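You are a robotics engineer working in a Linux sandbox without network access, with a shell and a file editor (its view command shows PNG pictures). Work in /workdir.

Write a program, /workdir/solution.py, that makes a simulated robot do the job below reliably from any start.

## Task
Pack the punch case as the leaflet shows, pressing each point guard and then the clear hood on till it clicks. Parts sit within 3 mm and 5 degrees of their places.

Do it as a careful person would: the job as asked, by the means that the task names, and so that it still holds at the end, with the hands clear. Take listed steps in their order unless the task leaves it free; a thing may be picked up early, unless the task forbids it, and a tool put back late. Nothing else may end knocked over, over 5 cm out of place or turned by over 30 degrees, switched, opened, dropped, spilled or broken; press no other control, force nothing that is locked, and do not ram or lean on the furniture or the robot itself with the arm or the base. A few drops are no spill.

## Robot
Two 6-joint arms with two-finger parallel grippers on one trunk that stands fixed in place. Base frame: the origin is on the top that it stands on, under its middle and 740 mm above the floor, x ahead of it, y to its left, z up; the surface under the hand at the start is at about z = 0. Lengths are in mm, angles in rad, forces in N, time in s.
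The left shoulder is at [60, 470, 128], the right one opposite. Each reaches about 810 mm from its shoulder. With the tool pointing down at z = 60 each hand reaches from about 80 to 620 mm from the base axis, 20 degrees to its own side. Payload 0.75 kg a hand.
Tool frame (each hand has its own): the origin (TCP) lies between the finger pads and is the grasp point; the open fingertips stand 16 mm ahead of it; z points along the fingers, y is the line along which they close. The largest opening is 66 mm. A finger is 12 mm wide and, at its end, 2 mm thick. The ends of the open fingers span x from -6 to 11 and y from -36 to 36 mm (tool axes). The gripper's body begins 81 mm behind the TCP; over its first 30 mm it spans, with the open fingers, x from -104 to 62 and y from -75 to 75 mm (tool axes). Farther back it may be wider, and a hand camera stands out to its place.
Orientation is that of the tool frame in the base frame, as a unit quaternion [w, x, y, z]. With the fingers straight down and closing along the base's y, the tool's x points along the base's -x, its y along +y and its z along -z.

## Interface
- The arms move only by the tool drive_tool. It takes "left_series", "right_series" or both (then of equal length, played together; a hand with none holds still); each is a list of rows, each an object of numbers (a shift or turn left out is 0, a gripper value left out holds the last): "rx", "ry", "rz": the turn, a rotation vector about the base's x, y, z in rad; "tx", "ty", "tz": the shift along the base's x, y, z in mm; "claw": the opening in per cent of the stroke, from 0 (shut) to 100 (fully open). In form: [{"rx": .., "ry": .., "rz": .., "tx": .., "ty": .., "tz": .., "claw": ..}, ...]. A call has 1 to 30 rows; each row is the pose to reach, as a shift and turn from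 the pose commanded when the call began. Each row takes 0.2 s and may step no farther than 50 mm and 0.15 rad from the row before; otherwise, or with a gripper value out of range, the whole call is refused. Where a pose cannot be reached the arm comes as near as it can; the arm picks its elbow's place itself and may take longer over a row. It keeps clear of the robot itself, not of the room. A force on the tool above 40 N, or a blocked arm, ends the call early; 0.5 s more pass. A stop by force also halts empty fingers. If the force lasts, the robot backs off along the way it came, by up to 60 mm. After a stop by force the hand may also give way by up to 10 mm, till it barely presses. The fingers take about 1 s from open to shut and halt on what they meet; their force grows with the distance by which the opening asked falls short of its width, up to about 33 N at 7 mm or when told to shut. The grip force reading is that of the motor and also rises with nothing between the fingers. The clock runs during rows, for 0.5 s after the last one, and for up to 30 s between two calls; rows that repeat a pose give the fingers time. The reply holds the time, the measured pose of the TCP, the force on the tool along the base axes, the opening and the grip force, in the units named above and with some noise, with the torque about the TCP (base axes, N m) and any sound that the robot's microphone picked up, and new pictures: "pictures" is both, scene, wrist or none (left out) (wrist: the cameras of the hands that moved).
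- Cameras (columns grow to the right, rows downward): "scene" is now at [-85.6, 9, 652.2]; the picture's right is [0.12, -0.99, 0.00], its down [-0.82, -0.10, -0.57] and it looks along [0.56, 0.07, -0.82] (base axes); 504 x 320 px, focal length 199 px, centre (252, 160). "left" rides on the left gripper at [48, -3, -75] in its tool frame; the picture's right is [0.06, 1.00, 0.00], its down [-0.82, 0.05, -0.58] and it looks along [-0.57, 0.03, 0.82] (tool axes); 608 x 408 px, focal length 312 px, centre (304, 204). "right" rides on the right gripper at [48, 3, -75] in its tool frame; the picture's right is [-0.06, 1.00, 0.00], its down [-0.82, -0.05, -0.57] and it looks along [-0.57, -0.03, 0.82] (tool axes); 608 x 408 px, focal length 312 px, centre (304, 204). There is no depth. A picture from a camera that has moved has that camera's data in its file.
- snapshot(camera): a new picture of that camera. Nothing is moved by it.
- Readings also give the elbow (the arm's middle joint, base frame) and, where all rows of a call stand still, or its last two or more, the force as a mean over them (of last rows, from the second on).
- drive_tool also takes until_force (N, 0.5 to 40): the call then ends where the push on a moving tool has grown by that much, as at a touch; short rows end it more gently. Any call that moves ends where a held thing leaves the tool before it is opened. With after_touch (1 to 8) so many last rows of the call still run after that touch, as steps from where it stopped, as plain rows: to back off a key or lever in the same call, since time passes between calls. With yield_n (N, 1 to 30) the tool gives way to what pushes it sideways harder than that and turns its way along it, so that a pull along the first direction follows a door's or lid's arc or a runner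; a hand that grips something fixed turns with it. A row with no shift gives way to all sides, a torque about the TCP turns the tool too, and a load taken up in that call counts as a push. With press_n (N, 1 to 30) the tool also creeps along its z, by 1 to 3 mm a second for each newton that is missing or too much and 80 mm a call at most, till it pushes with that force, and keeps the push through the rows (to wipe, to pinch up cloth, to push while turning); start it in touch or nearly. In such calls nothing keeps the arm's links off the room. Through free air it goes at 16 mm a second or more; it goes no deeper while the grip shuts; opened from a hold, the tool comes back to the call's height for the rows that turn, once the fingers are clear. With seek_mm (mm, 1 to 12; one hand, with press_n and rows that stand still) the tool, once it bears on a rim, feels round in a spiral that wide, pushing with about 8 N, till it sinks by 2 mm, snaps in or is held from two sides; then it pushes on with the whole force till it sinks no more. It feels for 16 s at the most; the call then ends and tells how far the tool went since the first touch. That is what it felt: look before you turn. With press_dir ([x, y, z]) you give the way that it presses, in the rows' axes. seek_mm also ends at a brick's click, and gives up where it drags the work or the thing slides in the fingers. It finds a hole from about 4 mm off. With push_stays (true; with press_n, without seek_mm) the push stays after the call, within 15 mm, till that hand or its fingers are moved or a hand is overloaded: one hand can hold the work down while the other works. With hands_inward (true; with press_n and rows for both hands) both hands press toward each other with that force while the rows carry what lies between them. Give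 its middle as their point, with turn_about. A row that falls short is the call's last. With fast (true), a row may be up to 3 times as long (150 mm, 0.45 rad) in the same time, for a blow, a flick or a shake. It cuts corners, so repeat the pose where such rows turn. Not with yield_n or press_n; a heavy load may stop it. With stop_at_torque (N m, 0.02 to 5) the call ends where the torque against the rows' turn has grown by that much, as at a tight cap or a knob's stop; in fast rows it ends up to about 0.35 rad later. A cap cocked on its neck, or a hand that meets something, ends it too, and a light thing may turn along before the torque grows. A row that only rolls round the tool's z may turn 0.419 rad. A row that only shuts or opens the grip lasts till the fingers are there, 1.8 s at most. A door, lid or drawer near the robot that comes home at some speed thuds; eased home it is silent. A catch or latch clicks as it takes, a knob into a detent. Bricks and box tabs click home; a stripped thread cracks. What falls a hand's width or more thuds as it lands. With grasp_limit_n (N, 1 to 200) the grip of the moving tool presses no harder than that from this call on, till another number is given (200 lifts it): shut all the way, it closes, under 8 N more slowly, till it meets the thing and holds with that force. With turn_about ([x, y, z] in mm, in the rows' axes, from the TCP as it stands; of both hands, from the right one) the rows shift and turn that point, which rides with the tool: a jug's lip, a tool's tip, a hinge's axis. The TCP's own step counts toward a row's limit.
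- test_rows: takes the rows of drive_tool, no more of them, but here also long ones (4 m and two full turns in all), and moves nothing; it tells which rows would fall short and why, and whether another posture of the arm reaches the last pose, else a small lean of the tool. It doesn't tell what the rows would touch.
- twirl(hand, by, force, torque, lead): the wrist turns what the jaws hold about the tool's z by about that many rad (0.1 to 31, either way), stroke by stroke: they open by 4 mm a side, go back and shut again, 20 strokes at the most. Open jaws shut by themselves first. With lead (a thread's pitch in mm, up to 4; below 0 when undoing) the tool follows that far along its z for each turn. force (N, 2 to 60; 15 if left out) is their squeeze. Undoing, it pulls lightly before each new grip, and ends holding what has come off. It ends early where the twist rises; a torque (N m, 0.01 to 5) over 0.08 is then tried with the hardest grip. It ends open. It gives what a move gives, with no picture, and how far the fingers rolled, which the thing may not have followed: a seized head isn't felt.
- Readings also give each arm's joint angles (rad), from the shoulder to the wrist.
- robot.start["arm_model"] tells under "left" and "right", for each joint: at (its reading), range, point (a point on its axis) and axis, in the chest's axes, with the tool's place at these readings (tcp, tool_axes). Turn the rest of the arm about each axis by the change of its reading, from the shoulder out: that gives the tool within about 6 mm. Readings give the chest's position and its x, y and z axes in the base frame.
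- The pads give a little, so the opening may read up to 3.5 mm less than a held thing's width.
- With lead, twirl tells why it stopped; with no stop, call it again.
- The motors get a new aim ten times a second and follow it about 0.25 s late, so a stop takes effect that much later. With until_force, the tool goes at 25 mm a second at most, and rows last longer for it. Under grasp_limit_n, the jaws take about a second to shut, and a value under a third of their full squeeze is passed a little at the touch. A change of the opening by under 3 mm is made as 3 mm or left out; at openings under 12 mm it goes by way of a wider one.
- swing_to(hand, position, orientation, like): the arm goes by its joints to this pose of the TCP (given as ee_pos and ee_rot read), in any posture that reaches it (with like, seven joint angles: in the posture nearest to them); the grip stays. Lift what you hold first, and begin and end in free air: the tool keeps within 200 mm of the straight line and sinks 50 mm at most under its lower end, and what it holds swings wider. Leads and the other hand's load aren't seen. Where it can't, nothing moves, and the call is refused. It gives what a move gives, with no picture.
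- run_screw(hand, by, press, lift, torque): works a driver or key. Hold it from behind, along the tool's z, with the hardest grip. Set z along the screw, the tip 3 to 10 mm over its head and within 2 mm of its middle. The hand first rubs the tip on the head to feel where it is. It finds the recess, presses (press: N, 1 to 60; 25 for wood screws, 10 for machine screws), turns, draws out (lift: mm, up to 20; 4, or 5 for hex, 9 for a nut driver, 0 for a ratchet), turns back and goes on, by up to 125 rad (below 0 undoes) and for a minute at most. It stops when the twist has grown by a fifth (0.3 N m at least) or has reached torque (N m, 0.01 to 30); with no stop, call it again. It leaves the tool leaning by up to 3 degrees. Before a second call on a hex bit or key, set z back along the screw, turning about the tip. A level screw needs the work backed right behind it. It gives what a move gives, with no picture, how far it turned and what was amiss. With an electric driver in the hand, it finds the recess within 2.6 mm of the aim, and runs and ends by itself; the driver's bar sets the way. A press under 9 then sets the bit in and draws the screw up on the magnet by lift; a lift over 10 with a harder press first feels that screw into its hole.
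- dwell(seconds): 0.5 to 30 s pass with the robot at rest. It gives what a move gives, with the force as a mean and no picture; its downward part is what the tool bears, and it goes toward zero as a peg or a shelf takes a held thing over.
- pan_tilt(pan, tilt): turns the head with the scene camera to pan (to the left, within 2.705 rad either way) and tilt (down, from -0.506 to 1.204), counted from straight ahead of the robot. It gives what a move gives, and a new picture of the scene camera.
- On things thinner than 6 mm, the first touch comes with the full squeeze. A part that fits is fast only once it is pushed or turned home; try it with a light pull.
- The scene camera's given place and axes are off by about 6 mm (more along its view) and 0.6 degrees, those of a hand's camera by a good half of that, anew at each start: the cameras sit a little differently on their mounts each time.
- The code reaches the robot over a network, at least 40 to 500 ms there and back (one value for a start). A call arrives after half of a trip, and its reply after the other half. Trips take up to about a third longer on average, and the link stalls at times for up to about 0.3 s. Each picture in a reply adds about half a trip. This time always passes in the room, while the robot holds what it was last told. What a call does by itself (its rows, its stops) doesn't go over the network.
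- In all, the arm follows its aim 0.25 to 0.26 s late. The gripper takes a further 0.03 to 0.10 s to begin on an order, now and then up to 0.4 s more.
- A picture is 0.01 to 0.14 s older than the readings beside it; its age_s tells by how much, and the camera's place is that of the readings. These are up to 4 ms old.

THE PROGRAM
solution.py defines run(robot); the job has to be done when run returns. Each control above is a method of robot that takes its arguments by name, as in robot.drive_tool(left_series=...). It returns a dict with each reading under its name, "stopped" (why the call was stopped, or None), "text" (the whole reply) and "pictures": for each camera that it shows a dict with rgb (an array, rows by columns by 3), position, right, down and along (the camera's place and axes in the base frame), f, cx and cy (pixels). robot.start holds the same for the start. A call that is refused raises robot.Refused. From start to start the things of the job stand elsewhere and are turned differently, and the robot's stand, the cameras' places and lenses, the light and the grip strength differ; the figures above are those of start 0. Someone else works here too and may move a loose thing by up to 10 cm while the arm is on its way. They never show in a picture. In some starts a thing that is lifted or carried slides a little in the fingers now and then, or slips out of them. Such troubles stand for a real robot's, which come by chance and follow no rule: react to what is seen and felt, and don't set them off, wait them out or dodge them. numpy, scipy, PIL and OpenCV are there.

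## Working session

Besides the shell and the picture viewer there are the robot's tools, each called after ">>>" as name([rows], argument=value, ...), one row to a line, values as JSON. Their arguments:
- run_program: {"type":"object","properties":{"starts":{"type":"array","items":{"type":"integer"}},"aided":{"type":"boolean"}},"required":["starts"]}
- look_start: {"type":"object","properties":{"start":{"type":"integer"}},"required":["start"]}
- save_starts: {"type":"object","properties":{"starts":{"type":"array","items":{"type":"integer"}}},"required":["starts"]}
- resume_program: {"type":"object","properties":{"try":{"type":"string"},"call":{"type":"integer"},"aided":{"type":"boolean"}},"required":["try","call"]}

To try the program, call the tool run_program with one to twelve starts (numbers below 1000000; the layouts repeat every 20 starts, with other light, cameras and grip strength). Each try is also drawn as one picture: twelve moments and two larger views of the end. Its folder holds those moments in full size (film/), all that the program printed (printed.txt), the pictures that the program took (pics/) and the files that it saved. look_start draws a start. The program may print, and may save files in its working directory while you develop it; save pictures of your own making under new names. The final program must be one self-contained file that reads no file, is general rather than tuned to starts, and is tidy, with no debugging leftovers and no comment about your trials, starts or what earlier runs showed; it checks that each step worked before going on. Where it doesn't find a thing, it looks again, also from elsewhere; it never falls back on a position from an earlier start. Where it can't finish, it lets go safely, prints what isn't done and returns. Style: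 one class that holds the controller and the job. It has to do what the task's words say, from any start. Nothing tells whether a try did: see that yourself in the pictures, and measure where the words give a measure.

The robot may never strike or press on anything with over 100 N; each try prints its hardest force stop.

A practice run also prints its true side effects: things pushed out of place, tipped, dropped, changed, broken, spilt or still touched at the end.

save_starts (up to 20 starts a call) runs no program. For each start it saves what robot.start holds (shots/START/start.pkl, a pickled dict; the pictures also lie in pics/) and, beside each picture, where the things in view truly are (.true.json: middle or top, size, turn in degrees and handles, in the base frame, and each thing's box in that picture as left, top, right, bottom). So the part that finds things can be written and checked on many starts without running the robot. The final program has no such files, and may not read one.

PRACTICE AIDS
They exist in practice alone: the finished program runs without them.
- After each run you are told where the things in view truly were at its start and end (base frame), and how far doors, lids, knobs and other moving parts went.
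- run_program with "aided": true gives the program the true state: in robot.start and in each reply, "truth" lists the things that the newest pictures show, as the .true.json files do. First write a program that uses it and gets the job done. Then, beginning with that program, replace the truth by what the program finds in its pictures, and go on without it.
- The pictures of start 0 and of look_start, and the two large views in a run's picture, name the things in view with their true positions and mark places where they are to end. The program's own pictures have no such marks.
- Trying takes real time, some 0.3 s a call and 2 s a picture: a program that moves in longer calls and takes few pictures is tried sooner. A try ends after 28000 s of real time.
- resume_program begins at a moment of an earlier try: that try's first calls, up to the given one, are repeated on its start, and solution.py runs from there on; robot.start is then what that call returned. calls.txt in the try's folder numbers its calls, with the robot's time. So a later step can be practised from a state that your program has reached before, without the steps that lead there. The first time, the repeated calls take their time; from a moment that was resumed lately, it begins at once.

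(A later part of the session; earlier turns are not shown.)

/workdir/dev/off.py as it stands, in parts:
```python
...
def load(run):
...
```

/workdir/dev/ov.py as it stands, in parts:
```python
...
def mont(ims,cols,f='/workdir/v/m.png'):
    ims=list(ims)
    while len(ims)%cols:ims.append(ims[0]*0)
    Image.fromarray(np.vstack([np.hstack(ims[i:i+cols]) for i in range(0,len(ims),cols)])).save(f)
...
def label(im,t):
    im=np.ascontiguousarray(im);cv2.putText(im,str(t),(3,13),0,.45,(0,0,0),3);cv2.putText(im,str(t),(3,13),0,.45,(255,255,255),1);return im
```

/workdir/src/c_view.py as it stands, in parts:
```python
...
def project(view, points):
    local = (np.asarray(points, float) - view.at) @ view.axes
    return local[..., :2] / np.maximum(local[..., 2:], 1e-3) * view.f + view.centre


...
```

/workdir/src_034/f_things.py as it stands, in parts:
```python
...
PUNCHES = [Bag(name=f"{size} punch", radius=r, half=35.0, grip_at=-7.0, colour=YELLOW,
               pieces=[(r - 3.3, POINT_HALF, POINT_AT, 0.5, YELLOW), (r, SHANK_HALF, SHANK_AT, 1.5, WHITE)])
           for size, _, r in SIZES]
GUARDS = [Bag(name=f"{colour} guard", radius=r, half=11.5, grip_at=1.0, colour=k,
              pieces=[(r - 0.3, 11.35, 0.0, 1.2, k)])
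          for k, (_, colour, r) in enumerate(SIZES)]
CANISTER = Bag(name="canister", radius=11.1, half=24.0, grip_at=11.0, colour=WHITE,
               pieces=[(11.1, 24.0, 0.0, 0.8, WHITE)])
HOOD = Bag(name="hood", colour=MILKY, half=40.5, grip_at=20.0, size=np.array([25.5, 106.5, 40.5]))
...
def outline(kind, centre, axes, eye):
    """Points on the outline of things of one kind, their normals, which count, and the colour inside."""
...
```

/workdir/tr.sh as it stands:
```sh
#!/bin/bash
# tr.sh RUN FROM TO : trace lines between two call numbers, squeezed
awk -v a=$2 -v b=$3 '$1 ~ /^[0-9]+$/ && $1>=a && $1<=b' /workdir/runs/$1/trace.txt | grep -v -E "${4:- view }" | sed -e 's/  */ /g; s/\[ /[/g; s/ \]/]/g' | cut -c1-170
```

>>> run_program(starts=[72,56,63,64,68,70,76,77,78,79,86,92], aided=false)

```text
start 72: the program ran to its end; ended at 2577 s after 804 calls; force stops 0; side effects: none; picture: runs/035_start72/film.png
truly, at the start (base frame, mm): small order punch middle [164.0, 117.0, 48.0], turned -90.0 degrees; small order punch middle [216.0, 165.0, 48.0], turned -90.0 degrees; medium order punch middle [164.0, 213.0, 48.0], turned -90.0 degrees; medium order punch middle [216.0, 117.0, 48.0], turned -90.0 degrees; large order punch middle [251.0, 125.0, 47.0], turned -90.0 degrees; large order punch middle [200.0, 242.0, 47.0], turned -166.0 degrees; silica gel canister middle [293.0, -207.0, 36.0], turned -75.0 degrees; red point guard middle [61.0, -204.0, 7.0], turned 91.0 degrees; red point guard middle [39.0, -274.0, 7.0], turned -31.0 degrees; yellow point guard middle [55.0, -115.0, 8.0], turned 55.0 degrees; yellow point guard middle [288.0, -252.0, 20.0], turned -148.0 degrees; green point guard middle [301.0, -294.0,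 24.0], turned -2.0 degrees; green point guard middle [183.0, -218.0, 24.0], turned -4.0 degrees; clear case hood middle [295.0, -40.0, 53.0], turned -90.0 degrees; punch case leaflet middle [457.0, -73.0, 133.0], turned -92.0 degrees; case foot middle [190.0, -40.0, 27.0], turned -90.0 degrees
truly, at the end (base frame, mm): small order punch middle [190.0, 47.0, 55.0], turned -81.0 degrees; small order punch middle [190.0, 18.0, 55.0], turned -88.0 degrees; medium order punch middle [190.0, -41.0, 55.0], turned -42.0 degrees; medium order punch middle [190.0, -12.0, 55.0], turned -160.0 degrees; large order punch middle [190.0, -70.0, 55.0], turned -111.0 degrees; large order punch middle [189.0, -99.0, 55.0], turned -146.0 degrees; silica gel canister middle [190.0, -128.0, 44.0], turned -49.0 degrees; red point guard middle [190.0, 18.0, 83.0], turned -110.0 degrees; red point guard middle [190.0, 47.0, 83.0], turned -131.0 degrees; yellow point guard middle [190.0, -41.0, 83.0], turned -92.0 degrees; yellow point guard middle [190.0, -12.0, 83.0], turned -122.0 degrees; green point guard middle [189.0, -99.0, 83.0], turned 26.0 degrees; green point guard middle [190.0, -70.0, 83.0], turned 9.0 degrees; clear case hood middle [190.0, -41.0, 60.0], turned -90.0 degrees; cloth middle [126.0, -720.0, 21.0], its own corners [[36.0, -805.0, 10.0], [36.0, -699.0, 7.0], [204.0, -715.0, 1.0], [138.0, -823.0, 6.0]], 23% lying open
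the case is packed

start 56: the program ran to its end; ended at 2258 s after 654 calls; force stops 0; side effects: none; picture: runs/035_start56/film.png
truly, at the start (base frame, mm): small order punch middle [264.0, 117.0, 48.0], turned -90.0 degrees; small order punch middle [316.0, 165.0, 48.0], turned -90.0 degrees; medium order punch middle [264.0, 213.0, 48.0], turned -90.0 degrees; medium order punch middle [316.0, 117.0, 48.0], turned -90.0 degrees; large order punch middle [403.0, 106.0, 47.0], turned -119.0 degrees; large order punch middle [302.0, 244.0, 47.0], turned -100.0 degrees; silica gel canister middle [303.0, -207.0, 36.0], turned -80.0 degrees; red point guard middle [147.0, -103.0, 7.0], turned 71.0 degrees; yellow point guard middle [164.0, 15.0, 8.0], turned 150.0 degrees; yellow point guard middle [352.0, -250.0, 20.0], turned -112.0 degrees; green point guard middle [330.0, -302.0, 24.0], turned 146.0 degrees; green point guard middle [263.0, -205.0, 24.0], turned 57.0 degrees; clear case hood middle [395.0, -40.0, 53.0], turned -90.0 degrees; case foot middle [290.0, -40.0, 27.0], turned -90.0 degrees; punch case board middle [310.0, -40.0, 11.0], turned -90.0 degrees; punch case leaflet middle [563.0, -100.0, 133.0], turned -89.0 degrees
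truly, at the end (base frame, mm): small order punch middle [289.0, 47.0, 55.0], turned -81.0 degrees; small order punch middle [289.0, 18.0, 55.0], turned -78.0 degrees; medium order punch middle [290.0, -40.0, 55.0], turned -149.0 degrees; medium order punch middle [290.0, -10.0, 55.0], turned -100.0 degrees; large order punch middle [290.0, -98.0, 55.0], turned -79.0 degrees; large order punch middle [289.0, -69.0, 55.0], turned -90.0 degrees; silica gel canister middle [290.0, -127.0, 44.0], turned -50.0 degrees; red point guard middle [289.0, 18.0, 83.0], turned 94.0 degrees; red point guard middle [289.0, 47.0, 83.0], turned 164.0 degrees; yellow point guard middle [290.0, -40.0, 83.0], turned 52.0 degrees; yellow point guard middle [290.0, -10.0, 83.0], turned 161.0 degrees; green point guard middle [289.0, -69.0, 83.0], turned 176.0 degrees; green point guard middle [290.0, -98.0, 83.0], turned 126.0 degrees; clear case hood middle [289.0, -40.0, 60.0], turned -90.0 degrees; cloth middle [226.0, -720.0, 21.0], its own corners [[136.0, -805.0, 10.0], [136.0, -699.0, 7.0], [304.0, -715.0, 1.0], [238.0, -823.0, 6.0]], 23% lying open
setback: the large punch slid through the fingers
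the case is packed

start 63: the program ran to its end; ended at 2526 s after 723 calls; force stops 0; side effects: none; picture: runs/035_start63/film.png
truly, at the start (base frame, mm): small order punch middle [264.0, 217.0, 48.0], turned -90.0 degrees; small order punch middle [316.0, 265.0, 48.0], turned -90.0 degrees; medium order punch middle [264.0, 313.0, 48.0], turned -90.0 degrees; medium order punch middle [316.0, 217.0, 48.0], turned -90.0 degrees; large order punch middle [375.0, 214.0, 47.0], turned -51.0 degrees; large order punch middle [358.0, 331.0, 47.0], turned 100.0 degrees; silica gel canister middle [463.0, -76.0, 20.0], turned 108.0 degrees; red point guard middle [235.0, -29.0, 19.0], turned -124.0 degrees; yellow point guard middle [208.0, -239.0, 8.0], turned 0.0 degrees; yellow point guard middle [458.0, 84.0, 8.0], turned -67.0 degrees; green point guard middle [412.0, -247.0, 10.0], turned 1.0 degrees; green point guard middle [431.0, -132.0, 24.0], turned 48.0 degrees; clear case hood middle [395.0, 60.0, 53.0], turned -90.0 degrees; case foot middle [290.0, 60.0, 27.0], turned -90.0 degrees; punch case board middle [310.0, 60.0, 11.0], turned -90.0 degrees; punch case leaflet middle [575.0, 60.0, 133.0], turned -90.0 degrees
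truly, at the end (base frame, mm): small order punch middle [290.0, 119.0, 55.0], turned -72.0 degrees; medium order punch middle [289.0, 61.0, 55.0], turned -122.0 degrees; medium order punch middle [290.0, 90.0, 55.0], turned -112.0 degrees; large order punch middle [289.0, 32.0, 55.0], turned -42.0 degrees; large order punch middle [289.0, 2.0, 55.0], turned 48.0 degrees; silica gel canister middle [289.0, -27.0, 44.0], turned -117.0 degrees; red point guard middle [290.0, 119.0, 83.0], turned 123.0 degrees; red point guard middle [289.0, 148.0, 83.0], turned 47.0 degrees; yellow point guard middle [290.0, 90.0, 83.0], turned -63.0 degrees; yellow point guard middle [289.0, 61.0, 83.0], turned 121.0 degrees; green point guard middle [289.0, 2.0, 83.0], turned 175.0 degrees; green point guard middle [289.0, 32.0, 83.0], turned 100.0 degrees; clear case hood middle [289.0, 61.0, 60.0], turned -90.0 degrees; cloth middle [226.0, -620.0, 21.0], its own corners [[136.0, -705.0, 10.0], [136.0, -599.0, 7.0], [304.0, -615.0, 1.0], [238.0, -723.0, 6.0]], 23% lying open
setback: cannot get a look at the yellow guard
the case is packed

start 64: the program ran to its end; ended at 2534 s after 709 calls; force stops 0; side effects: none; picture: runs/035_start64/film.png
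truly, at the start (base frame, mm): small order punch middle [164.0, 167.0, 48.0], turned -90.0 degrees; small order punch middle [216.0, 215.0, 48.0], turned -90.0 degrees; medium order punch middle [164.0, 263.0, 48.0], turned -90.0 degrees; medium order punch middle [216.0, 167.0, 48.0], turned -90.0 degrees; large order punch middle [353.0, 141.0, 35.0], turned 158.0 degrees; large order punch middle [250.0, 269.0, 47.0], turned 111.0 degrees; silica gel canister middle [224.0, -188.0, 36.0], turned 58.0 degrees; red point guard middle [52.0, -116.0, 7.0], turned 93.0 degrees; red point guard middle [91.0, -45.0, 19.0], turned -10.0 degrees; yellow point guard middle [98.0, -200.0, 20.0], turned -108.0 degrees; yellow point guard middle [265.0, -155.0, 20.0], turned -12.0 degrees; green point guard middle [329.0, -227.0, 24.0], turned 81.0 degrees; green point guard middle [171.0, -203.0, 24.0], turned 95.0 degrees; clear case hood middle [295.0, 10.0, 53.0], turned -90.0 degrees; punch case leaflet middle [475.0, 10.0, 133.0], turned -90.0 degrees; case foot middle [190.0, 10.0, 27.0], turned -90.0 degrees
truly, at the end (base frame, mm): small order punch middle [190.0, 97.0, 55.0], turned -70.0 degrees; small order punch middle [189.0, 68.0, 55.0], turned -87.0 degrees; medium order punch middle [189.0, 10.0, 55.0], turned -112.0 degrees; medium order punch middle [190.0, 40.0, 55.0], turned -102.0 degrees; large order punch middle [190.0, -19.0, 55.0], turned 83.0 degrees; silica gel canister middle [190.0, -77.0, 44.0], turned 75.0 degrees; red point guard middle [190.0, 97.0, 83.0], turned 110.0 degrees; red point guard middle [189.0, 68.0, 83.0], turned -27.0 degrees; yellow point guard middle [190.0, 40.0, 83.0], turned 79.0 degrees; yellow point guard middle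 [189.0, 10.0, 83.0], turned -102.0 degrees; green point guard middle [190.0, -48.0, 83.0], turned 111.0 degrees; green point guard middle [190.0, -19.0, 83.0], turned 114.0 degrees; clear case hood middle [190.0, 10.0, 60.0], turned -90.0 degrees; cloth middle [126.0, -670.0, 21.0], its own corners [[36.0, -755.0, 10.0], [36.0, -649.0, 7.0], [204.0, -665.0, 1.0], [138.0, -773.0, 6.0]], 23% lying open
setback: the red guard is not where it was
the case is packed

start 68: the program ran to its end; ended at 2697 s after 790 calls; force stops 0; side effects: none; picture: runs/035_start68/film.png
truly, at the start (base frame, mm): small order punch middle [264.0, 167.0, 48.0], turned -90.0 degrees; small order punch middle [316.0, 215.0, 48.0], turned -90.0 degrees; medium order punch middle [264.0, 263.0, 48.0], turned -90.0 degrees; medium order punch middle [316.0, 167.0, 48.0], turned -90.0 degrees; large order punch middle [377.0, 197.0, 47.0], turned 74.0 degrees; large order punch middle [269.0, 341.0, 10.0], turned -178.0 degrees; silica gel canister middle [436.0, 143.0, 36.0], turned -97.0 degrees; yellow point guard middle [221.0, 17.0, 20.0], turned -145.0 degrees; yellow point guard middle [346.0, -49.0, 20.0], turned -109.0 degrees; green point guard middle [383.0, -233.0, 24.0], turned 77.0 degrees; green point guard middle [293.0, -207.0, 24.0], turned 105.0 degrees; clear case hood middle [395.0, 10.0, 53.0], turned -90.0 degrees; case foot middle [290.0, 10.0, 27.0], turned -90.0 degrees; punch case board middle [310.0, 10.0, 11.0], turned -90.0 degrees; punch case leaflet middle [573.0, 7.0, 133.0], turned -90.0 degrees
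truly, at the end (base frame, mm): small order punch middle [289.0, 69.0, 55.0], turned -72.0 degrees; small order punch middle [289.0, 98.0, 55.0], turned -78.0 degrees; medium order punch middle [290.0, 10.0, 55.0], turned -100.0 degrees; medium order punch middle [290.0, 40.0, 55.0], turned -98.0 degrees; silica gel canister middle [290.0, -77.0, 44.0], turned 100.0 degrees; red point guard middle [289.0, 69.0, 83.0], turned -128.0 degrees; red point guard middle [289.0, 98.0, 83.0], turned 150.0 degrees; yellow point guard middle [290.0, 40.0, 83.0], turned 93.0 degrees; yellow point guard middle [290.0, 10.0, 83.0], turned -103.0 degrees; green point guard middle [290.0, -18.0, 83.0], turned 99.0 degrees; green point guard middle [289.0, -47.0, 83.0], turned 126.0 degrees; clear case hood middle [289.0, 11.0, 60.0], turned -90.0 degrees; cloth middle [226.0, -670.0, 21.0], its own corners [[136.0, -755.0, 10.0], [136.0, -649.0, 7.0], [304.0, -665.0, 1.0], [238.0, -773.0, 6.0]], 23% lying open
setback: the canister keeps sliding in the fingers
the case is packed

start 70: the program ran to its end; ended at 2309 s after 667 calls; force stops 0; side effects: none; picture: runs/035_start70/film.png
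truly, at the start (base frame, mm): small order punch middle [264.0, 117.0, 48.0], turned -90.0 degrees; small order punch middle [316.0, 165.0, 48.0], turned -90.0 degrees; medium order punch middle [264.0, 213.0, 48.0], turned -90.0 degrees; medium order punch middle [316.0, 117.0, 48.0], turned -90.0 degrees; large order punch middle [397.0, 149.0, 47.0], turned -34.0 degrees; large order punch middle [250.0, 293.0, 10.0], turned -1.0 degrees; silica gel canister middle [427.0, -254.0, 36.0], turned 70.0 degrees; red point guard middle [195.0, 114.0, 19.0], turned 150.0 degrees; red point guard middle [215.0, -212.0, 19.0], turned 97.0 degrees; yellow point guard middle [159.0, -226.0, 8.0], turned -109.0 degrees; yellow point guard middle [346.0, -54.0, 20.0], turned 142.0 degrees; green point guard middle [322.0, -302.0, 24.0], turned -11.0 degrees; green point guard middle [439.0, -180.0, 24.0], turned -74.0 degrees; clear case hood middle [395.0, -40.0, 53.0], turned -90.0 degrees; case foot middle [290.0, -40.0, 27.0], turned -90.0 degrees; punch case board middle [310.0, -40.0, 11.0], turned -90.0 degrees
truly, at the end (base frame, mm): small order punch middle [290.0, 47.0, 55.0], turned -70.0 degrees; small order punch middle [290.0, 17.0, 55.0], turned -78.0 degrees; medium order punch middle [290.0, -40.0, 55.0], turned -108.0 degrees; medium order punch middle [289.0, -11.0, 55.0], turned -105.0 degrees; large order punch middle [290.0, -70.0, 55.0], turned -93.0 degrees; silica gel canister middle [290.0, -127.0, 44.0], turned 119.0 degrees; red point guard middle [290.0, 47.0, 83.0], turned 37.0 degrees; red point guard middle [290.0, 17.0, 83.0], turned 168.0 degrees; yellow point guard middle [289.0, -11.0, 83.0], turned -68.0 degrees; yellow point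 guard middle [290.0, -40.0, 83.0], turned -77.0 degrees; green point guard middle [290.0, -99.0, 83.0], turned 27.0 degrees; green point guard middle [290.0, -70.0, 83.0], turned -44.0 degrees; clear case hood middle [290.0, -40.0, 60.0], turned 90.0 degrees; cloth middle [226.0, -720.0, 21.0], its own corners [[136.0, -805.0, 10.0], [136.0, -699.0, 7.0], [304.0, -715.0, 1.0], [238.0, -823.0, 6.0]], 23% lying open
setback: the red guard is not where it was
the case is packed

start 76: the program ran to its end; ended at 2072 s after 595 calls; force stops 0; side effects: none; picture: runs/035_start76/film.png
truly, at the start (base frame, mm): small order punch middle [264.0, 117.0, 48.0], turned -90.0 degrees; small order punch middle [316.0, 165.0, 48.0], turned -90.0 degrees; medium order punch middle [264.0, 213.0, 48.0], turned -90.0 degrees; medium order punch middle [316.0, 117.0, 48.0], turned -90.0 degrees; large order punch middle [403.0, 106.0, 47.0], turned -119.0 degrees; large order punch middle [302.0, 244.0, 47.0], turned -100.0 degrees; silica gel canister middle [303.0, -207.0, 36.0], turned -80.0 degrees; red point guard middle [147.0, -103.0, 7.0], turned 71.0 degrees; red point guard middle [209.0, -105.0, 19.0], turned 166.0 degrees; yellow point guard middle [164.0, 15.0, 8.0], turned 150.0 degrees; yellow point guard middle [352.0, -250.0, 20.0], turned -112.0 degrees; green point guard middle [330.0, -302.0, 24.0], turned 146.0 degrees; green point guard middle [263.0, -205.0, 24.0], turned 57.0 degrees; clear case hood middle [395.0, -40.0, 53.0], turned -90.0 degrees; case foot middle [290.0, -40.0, 27.0], turned -90.0 degrees; punch case board middle [310.0, -40.0, 11.0], turned -90.0 degrees
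truly, at the end (base frame, mm): small order punch middle [289.0, 18.0, 55.0], turned -82.0 degrees; small order punch middle [290.0, 47.0, 55.0], turned -78.0 degrees; medium order punch middle [290.0, -40.0, 55.0], turned -149.0 degrees; medium order punch middle [290.0, -11.0, 55.0], turned -107.0 degrees; large order punch middle [290.0, -98.0, 55.0], turned -136.0 degrees; large order punch middle [289.0, -69.0, 55.0], turned -90.0 degrees; silica gel canister middle [290.0, -127.0, 44.0], turned -55.0 degrees; red point guard middle [289.0, 18.0, 83.0], turned 95.0 degrees; red point guard middle [290.0, 47.0, 83.0], turned 165.0 degrees; yellow point guard middle [290.0, -40.0, 83.0], turned 94.0 degrees; yellow point guard middle [290.0, -11.0, 83.0], turned 168.0 degrees; green point guard middle [289.0, -69.0, 83.0], turned 176.0 degrees; green point guard middle [290.0, -98.0, 83.0], turned 128.0 degrees; clear case hood middle [289.0, -40.0, 60.0], turned -90.0 degrees; cloth middle [226.0, -720.0, 21.0], its own corners [[136.0, -805.0, 10.0], [136.0, -699.0, 7.0], [304.0, -715.0, 1.0], [238.0, -823.0, 6.0]], 23% lying open
the case is packed

start 77: the program ran to its end; ended at 1998 s after 601 calls; force stops 0; side effects: none; picture: runs/035_start77/film.png
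truly, at the start (base frame, mm): small order punch middle [264.0, 117.0, 48.0], turned -90.0 degrees; small order punch middle [316.0, 165.0, 48.0], turned -90.0 degrees; medium order punch middle [264.0, 213.0, 48.0], turned -90.0 degrees; medium order punch middle [316.0, 117.0, 48.0], turned -90.0 degrees; large order punch middle [264.0, 165.0, 48.0], turned -90.0 degrees; large order punch middle [384.0, 235.0, 47.0], turned 93.0 degrees; silica gel canister middle [407.0, -246.0, 36.0], turned -176.0 degrees; red point guard middle [149.0, -263.0, 7.0], turned 79.0 degrees; red point guard middle [195.0, -65.0, 19.0], turned -87.0 degrees; yellow point guard middle [182.0, -185.0, 20.0], turned -150.0 degrees; yellow point guard middle [332.0, -250.0, 20.0], turned -105.0 degrees; green point guard middle [348.0, -317.0, 24.0], turned -88.0 degrees; green point guard middle [452.0, -191.0, 12.0], turned 161.0 degrees; clear case hood middle [414.0, 36.0, 38.0], turned 94.0 degrees; case foot middle [290.0, -40.0, 27.0], turned -90.0 degrees; punch case board middle [310.0, -40.0, 11.0], turned -90.0 degrees
truly, at the end (base frame, mm): small order punch middle [289.0, 18.0, 55.0], turned -59.0 degrees; medium order punch middle [290.0, -40.0, 55.0], turned -108.0 degrees; medium order punch middle [290.0, -11.0, 55.0], turned -108.0 degrees; large order punch middle [290.0, -69.0, 55.0], turned 24.0 degrees; silica gel canister middle [290.0, -127.0, 44.0], turned -123.0 degrees; red point guard middle [289.0, 18.0, 83.0], turned -179.0 degrees; red point guard middle [289.0, 47.0, 83.0], turned -168.0 degrees; yellow point guard middle [290.0, -40.0, 83.0], turned -93.0 degrees; yellow point guard middle [290.0, -11.0, 83.0], turned -101.0 degrees; green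 point guard middle [290.0, -69.0, 83.0], turned -40.0 degrees; green point guard middle [290.0, -98.0, 83.0], turned -131.0 degrees; clear case hood middle [290.0, -40.0, 60.0], turned 90.0 degrees; cloth middle [226.0, -720.0, 21.0], its own corners [[136.0, -805.0, 10.0], [136.0, -699.0, 7.0], [304.0, -715.0, 1.0], [238.0, -823.0, 6.0]], 23% lying open
the case is packed

start 78: the program ran to its end; ended at 2378 s after 706 calls; force stops 0; side effects: none; picture: runs/035_start78/film.png
truly, at the start (base frame, mm): small order punch middle [264.0, 167.0, 48.0], turned -90.0 degrees; small order punch middle [316.0, 215.0, 48.0], turned -90.0 degrees; medium order punch middle [264.0, 263.0, 48.0], turned -90.0 degrees; medium order punch middle [316.0, 167.0, 48.0], turned -90.0 degrees; large order punch middle [264.0, 215.0, 48.0], turned -90.0 degrees; large order punch middle [366.0, 342.0, 10.0], turned 179.0 degrees; silica gel canister middle [401.0, -205.0, 36.0], turned -63.0 degrees; red point guard middle [201.0, 146.0, 19.0], turned 124.0 degrees; red point guard middle [207.0, -193.0, 19.0], turned 148.0 degrees; yellow point guard middle [198.0, -44.0, 20.0], turned 130.0 degrees; yellow point guard middle [456.0, -28.0, 8.0], turned -168.0 degrees; green point guard middle [389.0, -246.0, 24.0], turned 110.0 degrees; green point guard middle [321.0, -198.0, 24.0], turned -127.0 degrees; clear case hood middle [395.0, 10.0, 53.0], turned -90.0 degrees; case foot middle [290.0, 10.0, 27.0], turned -90.0 degrees; punch case board middle [310.0, 10.0, 11.0], turned -90.0 degrees
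truly, at the end (base frame, mm): small order punch middle [290.0, 69.0, 55.0], turned -71.0 degrees; small order punch middle [290.0, 98.0, 55.0], turned -60.0 degrees; medium order punch middle [290.0, 11.0, 55.0], turned -116.0 degrees; medium order punch middle [290.0, 40.0, 55.0], turned -99.0 degrees; large order punch middle [290.0, -18.0, 55.0], turned -21.0 degrees; silica gel canister middle [290.0, -77.0, 44.0], turned -18.0 degrees; red point guard middle [290.0, 69.0, 83.0], turned 104.0 degrees; red point guard middle [290.0, 98.0, 83.0], turned -73.0 degrees; yellow point guard middle [290.0, 40.0, 83.0], turned -167.0 degrees; yellow point guard middle [290.0, 11.0, 83.0], turned -76.0 degrees; green point guard middle [289.0, -47.0, 83.0], turned 122.0 degrees; green point guard middle [290.0, -18.0, 83.0], turned -95.0 degrees; clear case hood middle [289.0, 11.0, 60.0], turned 90.0 degrees; cloth middle [226.0, -670.0, 21.0], its own corners [[136.0, -755.0, 10.0], [136.0, -649.0, 7.0], [304.0, -665.0, 1.0], [238.0, -773.0, 6.0]], 23% lying open
setback: stopped in row 20 (left hand): the held thing left the tool; the commanded pose is now the measured one
the case is packed

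start 79: the program ran to its end; ended at 2243 s after 671 calls; force stops 0; side effects: none; picture: runs/035_start79/film.png
truly, at the start (base frame, mm): small order punch middle [314.0, 117.0, 48.0], turned -90.0 degrees; small order punch middle [366.0, 165.0, 48.0], turned -90.0 degrees; medium order punch middle [314.0, 213.0, 48.0], turned -90.0 degrees; medium order punch middle [366.0, 117.0, 48.0], turned -90.0 degrees; large order punch middle [465.0, 172.0, 47.0], turned -42.0 degrees; large order punch middle [417.0, 239.0, 47.0], turned 129.0 degrees; silica gel canister middle [429.0, -164.0, 36.0], turned 131.0 degrees; red point guard middle [269.0, 113.0, 19.0], turned 60.0 degrees; red point guard middle [285.0, -45.0, 19.0], turned 30.0 degrees; yellow point guard middle [197.0, -309.0, 8.0], turned 15.0 degrees; yellow point guard middle [394.0, -105.0, 20.0], turned 37.0 degrees; green point guard middle [479.0, -283.0, 24.0], turned -48.0 degrees; green point guard middle [384.0, -178.0, 24.0], turned -5.0 degrees; clear case hood middle [476.0, 2.0, 38.0], turned -91.0 degrees; case foot middle [340.0, -40.0, 27.0], turned -90.0 degrees; punch case board middle [360.0, -40.0, 11.0], turned -90.0 degrees
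truly, at the end (base frame, mm): small order punch middle [339.0, 17.0, 55.0], turned -127.0 degrees; medium order punch middle [339.0, -40.0, 55.0], turned -159.0 degrees; medium order punch middle [340.0, -11.0, 55.0], turned -107.0 degrees; large order punch middle [339.0, -69.0, 55.0], turned -70.0 degrees; silica gel canister middle [340.0, -127.0, 44.0], turned 168.0 degrees; red point guard middle [339.0, 47.0, 83.0], turned 137.0 degrees; red point guard middle [339.0, 17.0, 83.0], turned 80.0 degrees; yellow point guard middle [340.0, -11.0, 83.0], turned -155.0 degrees; yellow point guard middle [339.0, -40.0, 83.0], turned -89.0 degrees; green point guard middle [339.0, -69.0, 83.0], turned -12.0 degrees; green point guard middle [339.0, -98.0, 83.0], turned 38.0 degrees; clear case hood middle [339.0, -40.0, 60.0], turned -90.0 degrees; cloth middle [276.0, -720.0, 21.0], its own corners [[186.0, -805.0, 10.0], [186.0, -699.0, 7.0], [354.0, -715.0, 1.0], [288.0, -823.0, 6.0]], 23% lying open
the case is packed

start 86: the program ran to its end; ended at 3032 s after 883 calls; force stops 0; side effects: none; picture: runs/035_start86/film.png
truly, at the start (base frame, mm): small order punch middle [164.0, 117.0, 48.0], turned -90.0 degrees; small order punch middle [216.0, 165.0, 48.0], turned -90.0 degrees; medium order punch middle [164.0, 213.0, 48.0], turned -90.0 degrees; medium order punch middle [216.0, 117.0, 48.0], turned -90.0 degrees; large order punch middle [328.0, 4.0, 47.0], turned -50.0 degrees; large order punch middle [200.0, 260.0, 35.0], turned 119.0 degrees; silica gel canister middle [321.0, -63.0, 36.0], turned 162.0 degrees; red point guard middle [54.0, -89.0, 7.0], turned -100.0 degrees; red point guard middle [102.0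, -146.0, 19.0], turned 162.0 degrees; yellow point guard middle [57.0, -130.0, 8.0], turned -136.0 degrees; yellow point guard middle [263.0, -143.0, 20.0], turned -153.0 degrees; green point guard middle [234.0, -321.0, 24.0], turned 101.0 degrees; green point guard middle [261.0, 11.0, 24.0], turned 12.0 degrees; clear case hood middle [323.0, 178.0, 38.0], turned 93.0 degrees; punch case leaflet middle [475.0, -40.0, 133.0], turned -90.0 degrees; case foot middle [190.0, -40.0, 27.0], turned -90.0 degrees
truly, at the end (base frame, mm): small order punch middle [190.0, 47.0, 55.0], turned -80.0 degrees; small order punch middle [190.0, 18.0, 55.0], turned -88.0 degrees; medium order punch middle [190.0, -40.0, 55.0], turned -90.0 degrees; medium order punch middle [190.0, -11.0, 55.0], turned -101.0 degrees; large order punch middle [190.0, -69.0, 55.0], turned -40.0 degrees; silica gel canister middle [190.0, -127.0, 44.0], turned 179.0 degrees; red point guard middle [190.0, 18.0, 83.0], turned -6.0 degrees; red point guard middle [190.0, 47.0, 83.0], turned -3.0 degrees; yellow point guard middle [190.0, -40.0, 83.0], turned -106.0 degrees; yellow point guard middle [190.0, -11.0, 83.0], turned -32.0 degrees; green point guard middle [190.0, -69.0, 83.0], turned 131.0 degrees; green point guard middle [190.0, -98.0, 83.0], turned -26.0 degrees; clear case hood middle [190.0, -40.0, 60.0], turned 90.0 degrees; cloth middle [126.0, -720.0, 21.0], its own corners [[36.0, -805.0, 10.0], [36.0, -699.0, 7.0], [204.0, -715.0, 1.0], [138.0, -823.0, 6.0]], 23% lying open
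setback: the green guard is not where it was
setback: no way to get the hood to its place
the case is packed

start 92: the program ran to its end; ended at 2691 s after 720 calls; force stops 0; side effects: none; picture: runs/035_start92/film.png
truly, at the start (base frame, mm): small order punch middle [164.0, 117.0, 48.0], turned -90.0 degrees; small order punch middle [216.0, 165.0, 48.0], turned -90.0 degrees; medium order punch middle [164.0, 213.0, 48.0], turned -90.0 degrees; medium order punch middle [216.0, 117.0, 48.0], turned -90.0 degrees; large order punch middle [251.0, 125.0, 47.0], turned -90.0 degrees; large order punch middle [200.0, 242.0, 47.0], turned -166.0 degrees; silica gel canister middle [293.0, -207.0, 36.0], turned -75.0 degrees; red point guard middle [61.0, -204.0, 7.0], turned 91.0 degrees; red point guard middle [39.0, -274.0, 7.0], turned -31.0 degrees; yellow point guard middle [55.0, -115.0, 8.0], turned 55.0 degrees; yellow point guard middle [288.0, -252.0, 20.0], turned -148.0 degrees; green point guard middle [301.0, -294.0, 24.0], turned -2.0 degrees; green point guard middle [183.0, -218.0, 24.0], turned -4.0 degrees; clear case hood middle [295.0, -40.0, 53.0], turned -90.0 degrees; punch case leaflet middle [457.0, -73.0, 133.0], turned -92.0 degrees; case foot middle [190.0, -40.0, 27.0], turned -90.0 degrees
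truly, at the end (base frame, mm): small order punch middle [190.0, 47.0, 55.0], turned -81.0 degrees; small order punch middle [190.0, 18.0, 55.0], turned -87.0 degrees; medium order punch middle [190.0, -41.0, 55.0], turned -43.0 degrees; medium order punch middle [190.0, -12.0, 55.0], turned -160.0 degrees; large order punch middle [190.0, -70.0, 55.0], turned -111.0 degrees; silica gel canister middle [190.0, -127.0, 44.0], turned -50.0 degrees; red point guard middle [190.0, 18.0, 83.0], turned -92.0 degrees; red point guard middle [190.0, 47.0, 83.0], turned -106.0 degrees; yellow point guard middle [190.0, -41.0, 83.0], turned -79.0 degrees; yellow point guard middle [190.0, -12.0, 83.0], turned -67.0 degrees; green point guard middle [190.0, -99.0, 83.0], turned 28.0 degrees; green point guard middle [190.0, -70.0, 83.0], turned 5.0 degrees; clear case hood middle [190.0, -40.0, 60.0], turned -90.0 degrees; cloth middle [126.0, -720.0, 21.0], its own corners [[36.0, -805.0, 10.0], [36.0, -699.0, 7.0], [204.0, -715.0, 1.0], [138.0, -823.0, 6.0]], 23% lying open
the case is packed
```

```bash
cd /workdir; grep -H SETBACK runs/035_start*/trace.txt | cut -c6-150; for d in runs/035_start*; do echo "$d snaps $(grep -c -i -E 'TEXT.*(snap|click)' $d/trace.txt) pecks $(grep -c 'lower -8.0' $d/trace.txt) pushed $(grep -c pushed $d/trace.txt)"; done; grep -h pushed runs/035_start*/trace.txt | sed 's/.*pushed *\[//; s/\].*//' | awk '{print 22-$3}' | sort -n | awk '{printf "%.1f ", $1}'; echo; grep -E '=== slot [45]|lower |sunk|pushed|MOVE' runs/035_start72/trace.txt | sed -n '/slot 4/,/MOVE red/p' | sed -e 's/  */ /g; s/\[ /[/g; s/ \]/]/g' | cut -c1-90 | grep -v "lower -"
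```

```text
035_start56/trace.txt:194 SETBACK setback: the large punch slid through the fingers ['advance', 'fill', 'fetch', 'take']
035_start63/trace.txt:398 SETBACK setback: cannot get a look at the yellow guard ['advance', 'fill', 'fetch', 'next_part', 'inspect']
035_start64/trace.txt:285 SETBACK setback: the red guard is not where it was ['advance', 'fill', 'fetch', 'next_part', 'inspect']
035_start68/trace.txt:638 SETBACK setback: the canister keeps sliding in the fingers ['advance', 'fill', 'fetch', 'insert', 'bring']
035_start70/trace.txt:227 SETBACK setback: the red guard is not where it was ['advance', 'fill', 'fetch', 'take', 'close_on']
035_start78/trace.txt:381 SETBACK setback: stopped in row 20 (left hand): the held thing left the tool; the commanded pose is now the measured on
035_start86/trace.txt:477 SETBACK setback: the green guard is not where it was ['advance', 'fill', 'fetch', 'next_part', 'inspect']
035_start86/trace.txt:785 SETBACK setback: no way to get the hood to its place ['advance', 'fill', 'fetch']
runs/035_start56 snaps 7 pecks 2 pushed 0
runs/035_start63 snaps 7 pecks 2 pushed 2
runs/035_start64 snaps 7 pecks 4 pushed 3
runs/035_start68 snaps 7 pecks 6 pushed 1
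runs/035_start70 snaps 7 pecks 1 pushed 1
runs/035_start72 snaps 7 pecks 3 pushed 5
runs/035_start76 snaps 7 pecks 0 pushed 3
runs/035_start77 snaps 7 pecks 2 pushed 2
runs/035_start78 snaps 7 pecks 4 pushed 3
runs/035_start79 snaps 7 pecks 1 pushed 0
runs/035_start86 snaps 7 pecks 1 pushed 2
runs/035_start92 snaps 7 pecks 0 pushed 3
2.6 6.3 7.1 7.3 7.8 7.8 9.1 10.0 10.3 10.4 10.7 10.9 11.0 11.1 11.3 11.5 11.6 11.8 11.9 12.2 13.1 13.5 14.1 14.3 14.9 
156 === slot 4
158 MOVE large punch left w29 lean -12 wd 20 direct
181 lower 10.5 foot [-0.16 -28.08 37.29] tilt 1.2 F [2.5, -8.3, 0.7]
182 pushed [0.27 0.21 7.9] tilt 0.3 [1.2, -4.0, -4.7]
184 sunk [0.2 -0.4 6.38] tilt 0.2 [1.8, -10.9, 2.3]
189 === slot 5
190 MOVE large punch left w28 lean -24 wd 20 direct
214 lower 10.3 foot [-0.62 -56.53 39.73] tilt 0.8 F [1.0, -6.9, 0.5]
215 pushed [0.45 -2.5 19.43] tilt 0.9 [4.0, -13.7, 6.3]
226 lower 11.6 foot [0.29 -57.1 40.91] tilt 0.8 F [1.8, -7.4, 0.7]
233 lower 11.5 foot [0.21 -59.87 41.45] tilt 0.4 F [-0.7, 0.7, 3.2]
243 lower 11.5 foot [0.13 -56.73 39.82] tilt 0.1 F [-3.3, 13.0, -5.3]
244 pushed [0.25 -1.45 14.18] tilt 0.4 [-0.2, 3.4, -3.6]
246 sunk [-0.24 -0.67 7.32] tilt 0.4 [0.5, 1.7, -3.0]
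255 MOVE red guard right w8 lean 180 wd 23 ('via', array([-70., -240., 19.]), array([0.71,
```

```bash
cd /workdir; grep -E '=== slot 13|MOVE hood|SWING|hood \[|closed|SETBACK|stock hood' runs/035_start86/trace.txt | sed -e 's/  */ /g; s/\[ /[/g; s/ \]/]/g' | cut -c1-150
```

```text
33 stock hood [133. 217. 37.] [1. 0.1 0.] 1.06
477 SETBACK setback: the green guard is not where it was ['advance', 'fill', 'fetch', 'next_part', 'inspect']
507 stock hood [133. 219. 37.] [1. 0. 0.] 1.05
581 === slot 13
585 hood [133.17 217.92 36.34] [1. 0.05 -0.] yaw 2.9 sup 0.97
591 closed True 21.532684216852985
591 SWING [0. 0. 30.5] [116. -40. 83. 0. 1. -0.5] {'roll': 22, 'lean': 35, 'skew': -20, 'twist': 90, 'tip': -22}
619 hood [118.94 -38.77 51.71] [0. 0. 1.] yaw 0.1 sup 1.23
626 closed True False
626 MOVE hood right w-39 lean 0 wd 51 ('via', array([50. , -190. , 52.5]), array([0., 0., 1.]))
649 hood [49.34 -188.81 51.88] [0. 0. 1.] yaw -44.9 sup 1.10
649 MOVE hood right w-39 lean 0 wd 51 ('via', array([50. , -190. , 52.5]), array([0., 0., 1.]))
674 hood [49.06 -191.32 51.6] [-0. 0. 1.] yaw -45.4 sup 1.14
674 MOVE hood right w-39 lean 0 wd 51 ('via', array([50. , -190. , 52.5]), array([0., 0., 1.]))
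696 hood [47.6 -190.52 51.83] [0. 0. 1.] yaw -45.0 sup 1.12
696 MOVE hood right w-39 lean 0 wd 51 ('via', array([50. , -190. , 52.5]), array([0., 0., 1.]))
719 hood [48.9 -190.87 51.41] [-0. -0. 1.] yaw -45.4 sup 1.13
719 MOVE hood right w-39 lean 0 wd 51 ('via', array([50. , -190. , 52.5]), array([0., 0., 1.]))
742 hood [49.8 -189.93 51.68] [-0. 0. 1.] yaw -45.1 sup 1.24
742 MOVE hood right w-39 lean 0 wd 51 ('via', array([50. , -190. , 52.5]), array([0., 0., 1.]))
767 hood [48.49 -188.87 51.48] [-0. -0. 1.] yaw -44.8 sup 1.20
767 MOVE hood right w-39 lean 0 wd 51 ('via', array([50. , -190. , 52.5]), array([0., 0., 1.]))
785 SETBACK setback: no way to get the hood to its place ['advance', 'fill', 'fetch']
813 stock hood [50. -189. 51.] [-0. 0. 1.] 1.09
813 === slot 13
816 hood [49.69 -189.53 51.72] [0. 0. 1.] yaw -45.1 sup 1.15
823 closed True False
823 MOVE hood right w35 lean 0 wd 51 direct
```

```bash
cd /workdir; grep -E '^(507|813|33) (stock|IN|still)|inspected (green|canister)' runs/035_start86/trace.txt | sed -e 's/  */ /g; s/\[ /[/g; s/ \]/]/g' | cut -c1-120; ./tr.sh 035_start68 596 640 ' view |settle|grip' | cut -c1-120;  ./tr.sh 035_start63 392 445 ' view |settle|grip|hold|IN ' | cut -c1-120
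```

```text
33 IN 0 False [0.15 0.03 0.07] tilt 0.2 sup 0.05/104
33 IN 1 False [0.03 0.1 7.13] tilt 0.2 sup 0.05/121
33 IN 2 False [-0.56 -0.03 2.46] tilt 0.5 sup 0.06/91
33 IN 3 False [0.19 -0.03 -0.38] tilt 0.3 sup 0.01/95
33 IN 4 False [0.03 -0.15 3.] tilt 0.2 sup 0.01/82
33 IN 5 False [-0.05 -0. 8.] tilt 0.0 sup 0.03/86
33 IN 12 False [0.25 -0.04 5.1] tilt 0.2 sup 0.22/38
33 stock leaflet [266. -0. 136.] [0.5 -0. 0.9] 0.81
33 stock hood [133. 217. 37.] [1. 0.1 0.] 1.06
33 stock green guard [71. 51. 23.] [-0. 0. 1.] 0.91
33 stock red guard [-88. -106. 19.] [0.7 0.7 0.] 0.93
33 stock yellow guard [73. -103. 21.] [0.2 1. -0.] 0.94
33 stock yellow guard [-133. -90. 9.] [0.7 0.7 0.] 0.89
33 stock small punch [-26. 157. 47.] [-0. 0. 1.] 0.84
33 stock green guard [44. -281. 23.] [0. 0. 1.] 0.91
33 stock red guard [-136. -48. 7.] [0.2 1. 0.] 0.85
33 stock large punch [138. 44. 47.] [0. 0. 1.] 0.82
33 stock medium punch [26. 157. 48.] [0. -0. 1.] 0.81
33 stock canister [131. -23. 36.] [-0. 0. 1.] 0.80
33 stock small punch [26. 205. 47.] [0. 0. 1.] 0.70
33 stock large punch [10. 300. 35.] [0. -0. 1.] 0.74
33 stock medium punch [-26. 253. 47.] [0. 0. 1.] 0.61
436 inspected green guard [44.03 -281.1 23.07] [-0. 0. 1.] 0.88 [0. -0.03] [0. 19.83]
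507 IN 11 False [0. 0. 0.] tilt 0.0 sup 0.00/0
507 IN 12 False [-0.87 0.02 3.22] tilt 0.6 sup 0.28/24
507 stock leaflet [267. -1. 135.] [0.5 -0. 0.9] 0.80
507 stock hood [133. 219. 37.] [1. 0. 0.] 1.05
507 stock green guard [96. 5. 24.] [-0. -0. 1.] 0.91
507 stock canister [131. -23. 36.] [-0. 0. 1.] 0.82
507 stock canister [-21. -26. 66.] [0. 0.9 0.4] 0.53
510 inspected green guard [95.94 4.82 23.4] [-0. -0. 1.] 0.85 [0. -0.02] [0. 24.47]
552 inspected canister [131. -22.87 35.92] [-0. 0. 1.] 0.84
813 stock leaflet [266. 0. 136.] [0.5 0. 0.9] 0.86
813 stock hood [50. -189. 51.] [-0. 0. 1.] 1.09
596 tip [-0.14 -57.1 95.32] [2.3, 4.7, 7.1] lag [1. 15. 7. -4. 2. 1.]
597 tip [0.21 -57.38 95.07] [1.1, 3.9, 10.3] lag [1. 25. 12. -2. 2. 1.]
598 TEXT heard: snap
598 tip [-0.44 -57.97 94.08] [6.3, 11.0, 17.3] lag [0. 35. 14. -2. 3. 1.]
599 tip [-0.84 -58.41 94.62] [2.5, 4.3, -1.0] lag [0. -3. -4. -3. -0. 1.]
602 IN 11 True [0.06 0.03 -0.12] tilt 0.3 sup 0.92/64
602 === slot 12
604 inspected canister [146.07 133.09 36.16] [-0. 0. 1.] 0.81
604 MOVE canister left w30 lean -24 wd 22 direct
612 hold n1 False d [0. 0. 0.] turn [0. 0. 0.] sup 0.79/96 open 20.5
614 hold n1 False d [0. 0. 0.] turn [0. 0. 0.] sup 0.79/96 open 20.5
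615 DETOUR 3 0.2 s
618 hold n2 True d [-25. 0.1 7.5] turn [0. -40.1 -0.] sup 0.34/41 open 20.5
618 DETOUR 2 0.2 s
622 hold n1 True d [25.3 -0. -7.2] turn [0.1 38.5 0.] sup 0.82/20 open 20.5
624 hold n2 True d [25.4 -0. -7.6] turn [0.1 38.6 0.] sup 0.80/40 open 20.5
627 hold n1 False d [0. 0. 0.] turn [0. 0. 0.] sup 0.79/96 open 20.5
631 hold n2 True d [-18.5 -0.2 13.] turn [0.1 -37. -0.1] sup 0.30/40 open 20.5
635 hold n1 True d [16.3 0.2 -9.1] turn [-0.1 42.8 0.1] sup 0.72/18 open 20.5
638 hold n2 True d [19.2 0.1 -5.3] turn [0. 30.3 0.1] sup 0.52/48 open 20.5
638 SETBACK setback: the canister keeps sliding in the fingers ['advance', 'fill', 'fetch', 'insert', 'bring']
392 tip [-0.1 30.34 94.6] [9.2, -13.2, 15.3] lag [-1. 24. 9. 0. 4. -1.]
393 tip [-0.18 30.74 94.4] [4.3, -7.3, 16.4] lag [-1. 33. 13. 1. 4. -1.]
394 TEXT heard: snap
394 tip [-0.44 30.44 93.49] [5.3, -9.4, 21.1] lag [-0. 42. 16. -1. 8. -0.]
395 tip [-1.08 31.76 94.22] [-4.8, 9.4, -6.2] lag [-1. -3. -7. -0. 0. -0.]
398 === slot 9
398 SETBACK setback: cannot get a look at the yellow guard ['advance', 'fill', 'fetch', 'next_part', 'inspect']
422 stock leaflet [266. 1. 136.] [0.5 0. 0.9] 0.85
422 stock hood [104. 0. 52.] [-0. 0. 1.] 1.11
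422 stock green guard [141. -192. 23.] [-0. -0. 1.] 0.90
422 stock green guard [122. -306. 10.] [-0. 1. 0.] 0.88
422 stock yellow guard [168. 23. 9.] [0.9 0.4 -0.] 0.81
422 stock canister [173. -136. 20.] [0.9 0. 0.5] 0.79
422 === slot 9
427 inspected yellow guard [167.38 23.4 8.8] [0.92 0.39 -0.] 0.85 [0. 0.] [0. 0.]
427 MOVE yellow guard None
427 MOVE yellow guard left w12 lean 90 wd 17 ('via', array([-140. , 0. , 8.5]), array([-1., 0., 0.]))
427 MOVE yellow guard left w12 lean 90 wd 17 ('via', array([-140. , 120. , 8.5]), array([1., 0., 0.]))
433 hood [105.57 0.16 51.9] [-0. -0. 1.] yaw 0.2 sup 0.82
438 touch [105.57 0.16 92.4] 8 [105.93 0.11 93.52]
439 closed True False
440 still hood True 1 0.59/36
```

```bash
cd /workdir; cat dev/off.py | head -40; cat dev/t67.py; ls dev | tr '\n' ' ' | tail -c 600; grep -l "held_part" dev/*.py
```

```text
import sys,glob,pickle,time
import numpy as np
from PIL import Image
np.set_printoptions(precision=2,suppress=True,linewidth=170)
for f in sorted(glob.glob('/workdir/src/[a-l]_*.py')): exec(compile(open(f).read(),f,'exec'))
exec(compile(''.join(open(f).read() for f in sorted(glob.glob('/workdir/src/[m-y]_*.py'))),'cls','exec'))
def load(run):
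    d=sorted(glob.glob(f'/workdir/runs/{run}'))[-1];R=pickle.load(open(d+'/log.pkl','rb'));R.dir=d
    for v in R.shots:
        if v.raw.ndim<3: v.raw=cv2.imdecode(v.raw,1)
        if not hasattr(v,'screens'): v.screens=[]
        v.arm=R.arms[HANDS.index(v.hand)];v.rgb=cv2.GaussianBlur(v.raw.astype(np.float32)/255,(0,0),.7);v.clear=finger_mask(v.arm,v.opening);v.rings=ring_mask(v)
    for a in R.arms:
        if not hasattr(a,'gain'):a.gain=(BOARD_COLOUR/np.median([c for c in (board_colour(v) for v in R.shots if v.arm is a) if c is not None],0)).astype(np.float32)
    return R
RUNS=[r.split('/')[-1] for r in sorted(glob.glob('/workdir/runs/01[01]_*'))]
from ov import *
R=load(sys.argv[1]); ns=eval(sys.argv[2])
ims=[label(v.raw.copy(),'%d %s'%(v.n,v.hand)) for v in R.shots if v.n in ns]
mont(ims,2)
33.py t34.py t35.py t36.py t37.py t38.py t39.py t4.py t40.py t41.py t42.py t43.py t44.py t45.py t46.py t47.py t48.py t49.py t5.py t50.py t51.py t52.py t53.py t54.py t55.py t56.py t57.py t58.py t59.py t6.py t60.py t61.py t62.py t63.py t64.py t65.py t66.py t67.py t68.py t69.py t7.py t70.py t71.py t72.py t73.py t74.py t75.py t76.py t77.py t8.py t80.py t81.py t82.py t83.py t84.py t85.py t86.py t87.py t88.py t89.py t9.py t90.py t91.py t92.py trk.py trk2.py trk3.py unused.py x_all.py x_close.py x_cock.py x_guard.py x_hood.py x_late.py x_late2.py x_one.py x_pinch.py x_probe.py x_punch.py x_survey.py 
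```

```bash
cd /workdir/dev; cat ov.py | head -30; cat > t93.py <<'E'
from ov import *
R=load(sys.argv[1]); ns=eval(sys.argv[2]); K={k.name:k for k in PUNCHES+GUARDS+[CANISTER,HOOD]}
ims=[]
for m in R.marks:
    if m[0]=='hold' and max(R.shots[k].n for k in m[1]) in ns:
        for k in m[1][::-1]:
            v=R.shots[k];im=v.raw.copy()
            for c,ax,col in ((m[3],m[4],(255,0,0)),(m[5],m[6],(0,255,0))):
                for p in project(v,outline(K[m[2]],c,ax,v.at)[0]): cv2.circle(im,tuple(np.int32(p)),1,col,-1)
            ims.append(label(im,'%d %s'%(v.n,v.hand)))
mont(ims,2)
E
python3 t93.py 035_start68 "(618,631)"
```

```text
from off import *
def draw(im,v,P,col=(255,0,255),closed=False,s=1,o=(0,0)):
    P=np.asarray(P,float)
    if closed:P=np.vstack([P,P[:1]])
    for a,b in zip(P[:-1],P[1:]):
        Q=a+(b-a)*np.linspace(0,1,3)[:,None]
        if (depth(v,Q)<10).any():continue
        px=(project(v,Q)-o+.5)*s-.5
        if np.abs(px).max()<1e4:cv2.polylines(im,[np.rint(px*16).astype(np.int32)],False,col,1,cv2.LINE_AA,4)
def dots(im,px,col=(255,0,255),s=1,o=(0,0),r=1):
    for p in (np.asarray(px).reshape(-1,2)-o+.5)*s-.5:
        if np.abs(p).max()<1e4:cv2.circle(im,tuple(np.rint(p*16).astype(int).tolist()),int(r*16),col,-1,cv2.LINE_AA,4)
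def circ(c,r,n=24):return np.array(c)+r*heading(np.arange(n+1)*2*np.pi/n)
def mont(ims,cols,f='/workdir/v/m.png'):
    ims=list(ims)
    while len(ims)%cols:ims.append(ims[0]*0)
    Image.fromarray(np.vstack([np.hstack(ims[i:i+cols]) for i in range(0,len(ims),cols)])).save(f)
def crop(v,p,half=40,s=3):
    c=np.rint(project(v,p)).astype(int);o=c-half
    im=np.pad(v.raw,((half*3,half*3),(half*3,half*3),(0,0)))
    o=np.clip(o,-3*half,np.array([608,408])+half)
    im=im[o[1]+3*half:o[1]+5*half,o[0]+3*half:o[0]+5*half]
    return cv2.resize(im,None,fx=s,fy=s,interpolation=cv2.INTER_CUBIC),o
def label(im,t):
    im=np.ascontiguousarray(im);cv2.putText(im,str(t),(3,13),0,.45,(0,0,0),3);cv2.putText(im,str(t),(3,13),0,.45,(255,255,255),1);return im
```

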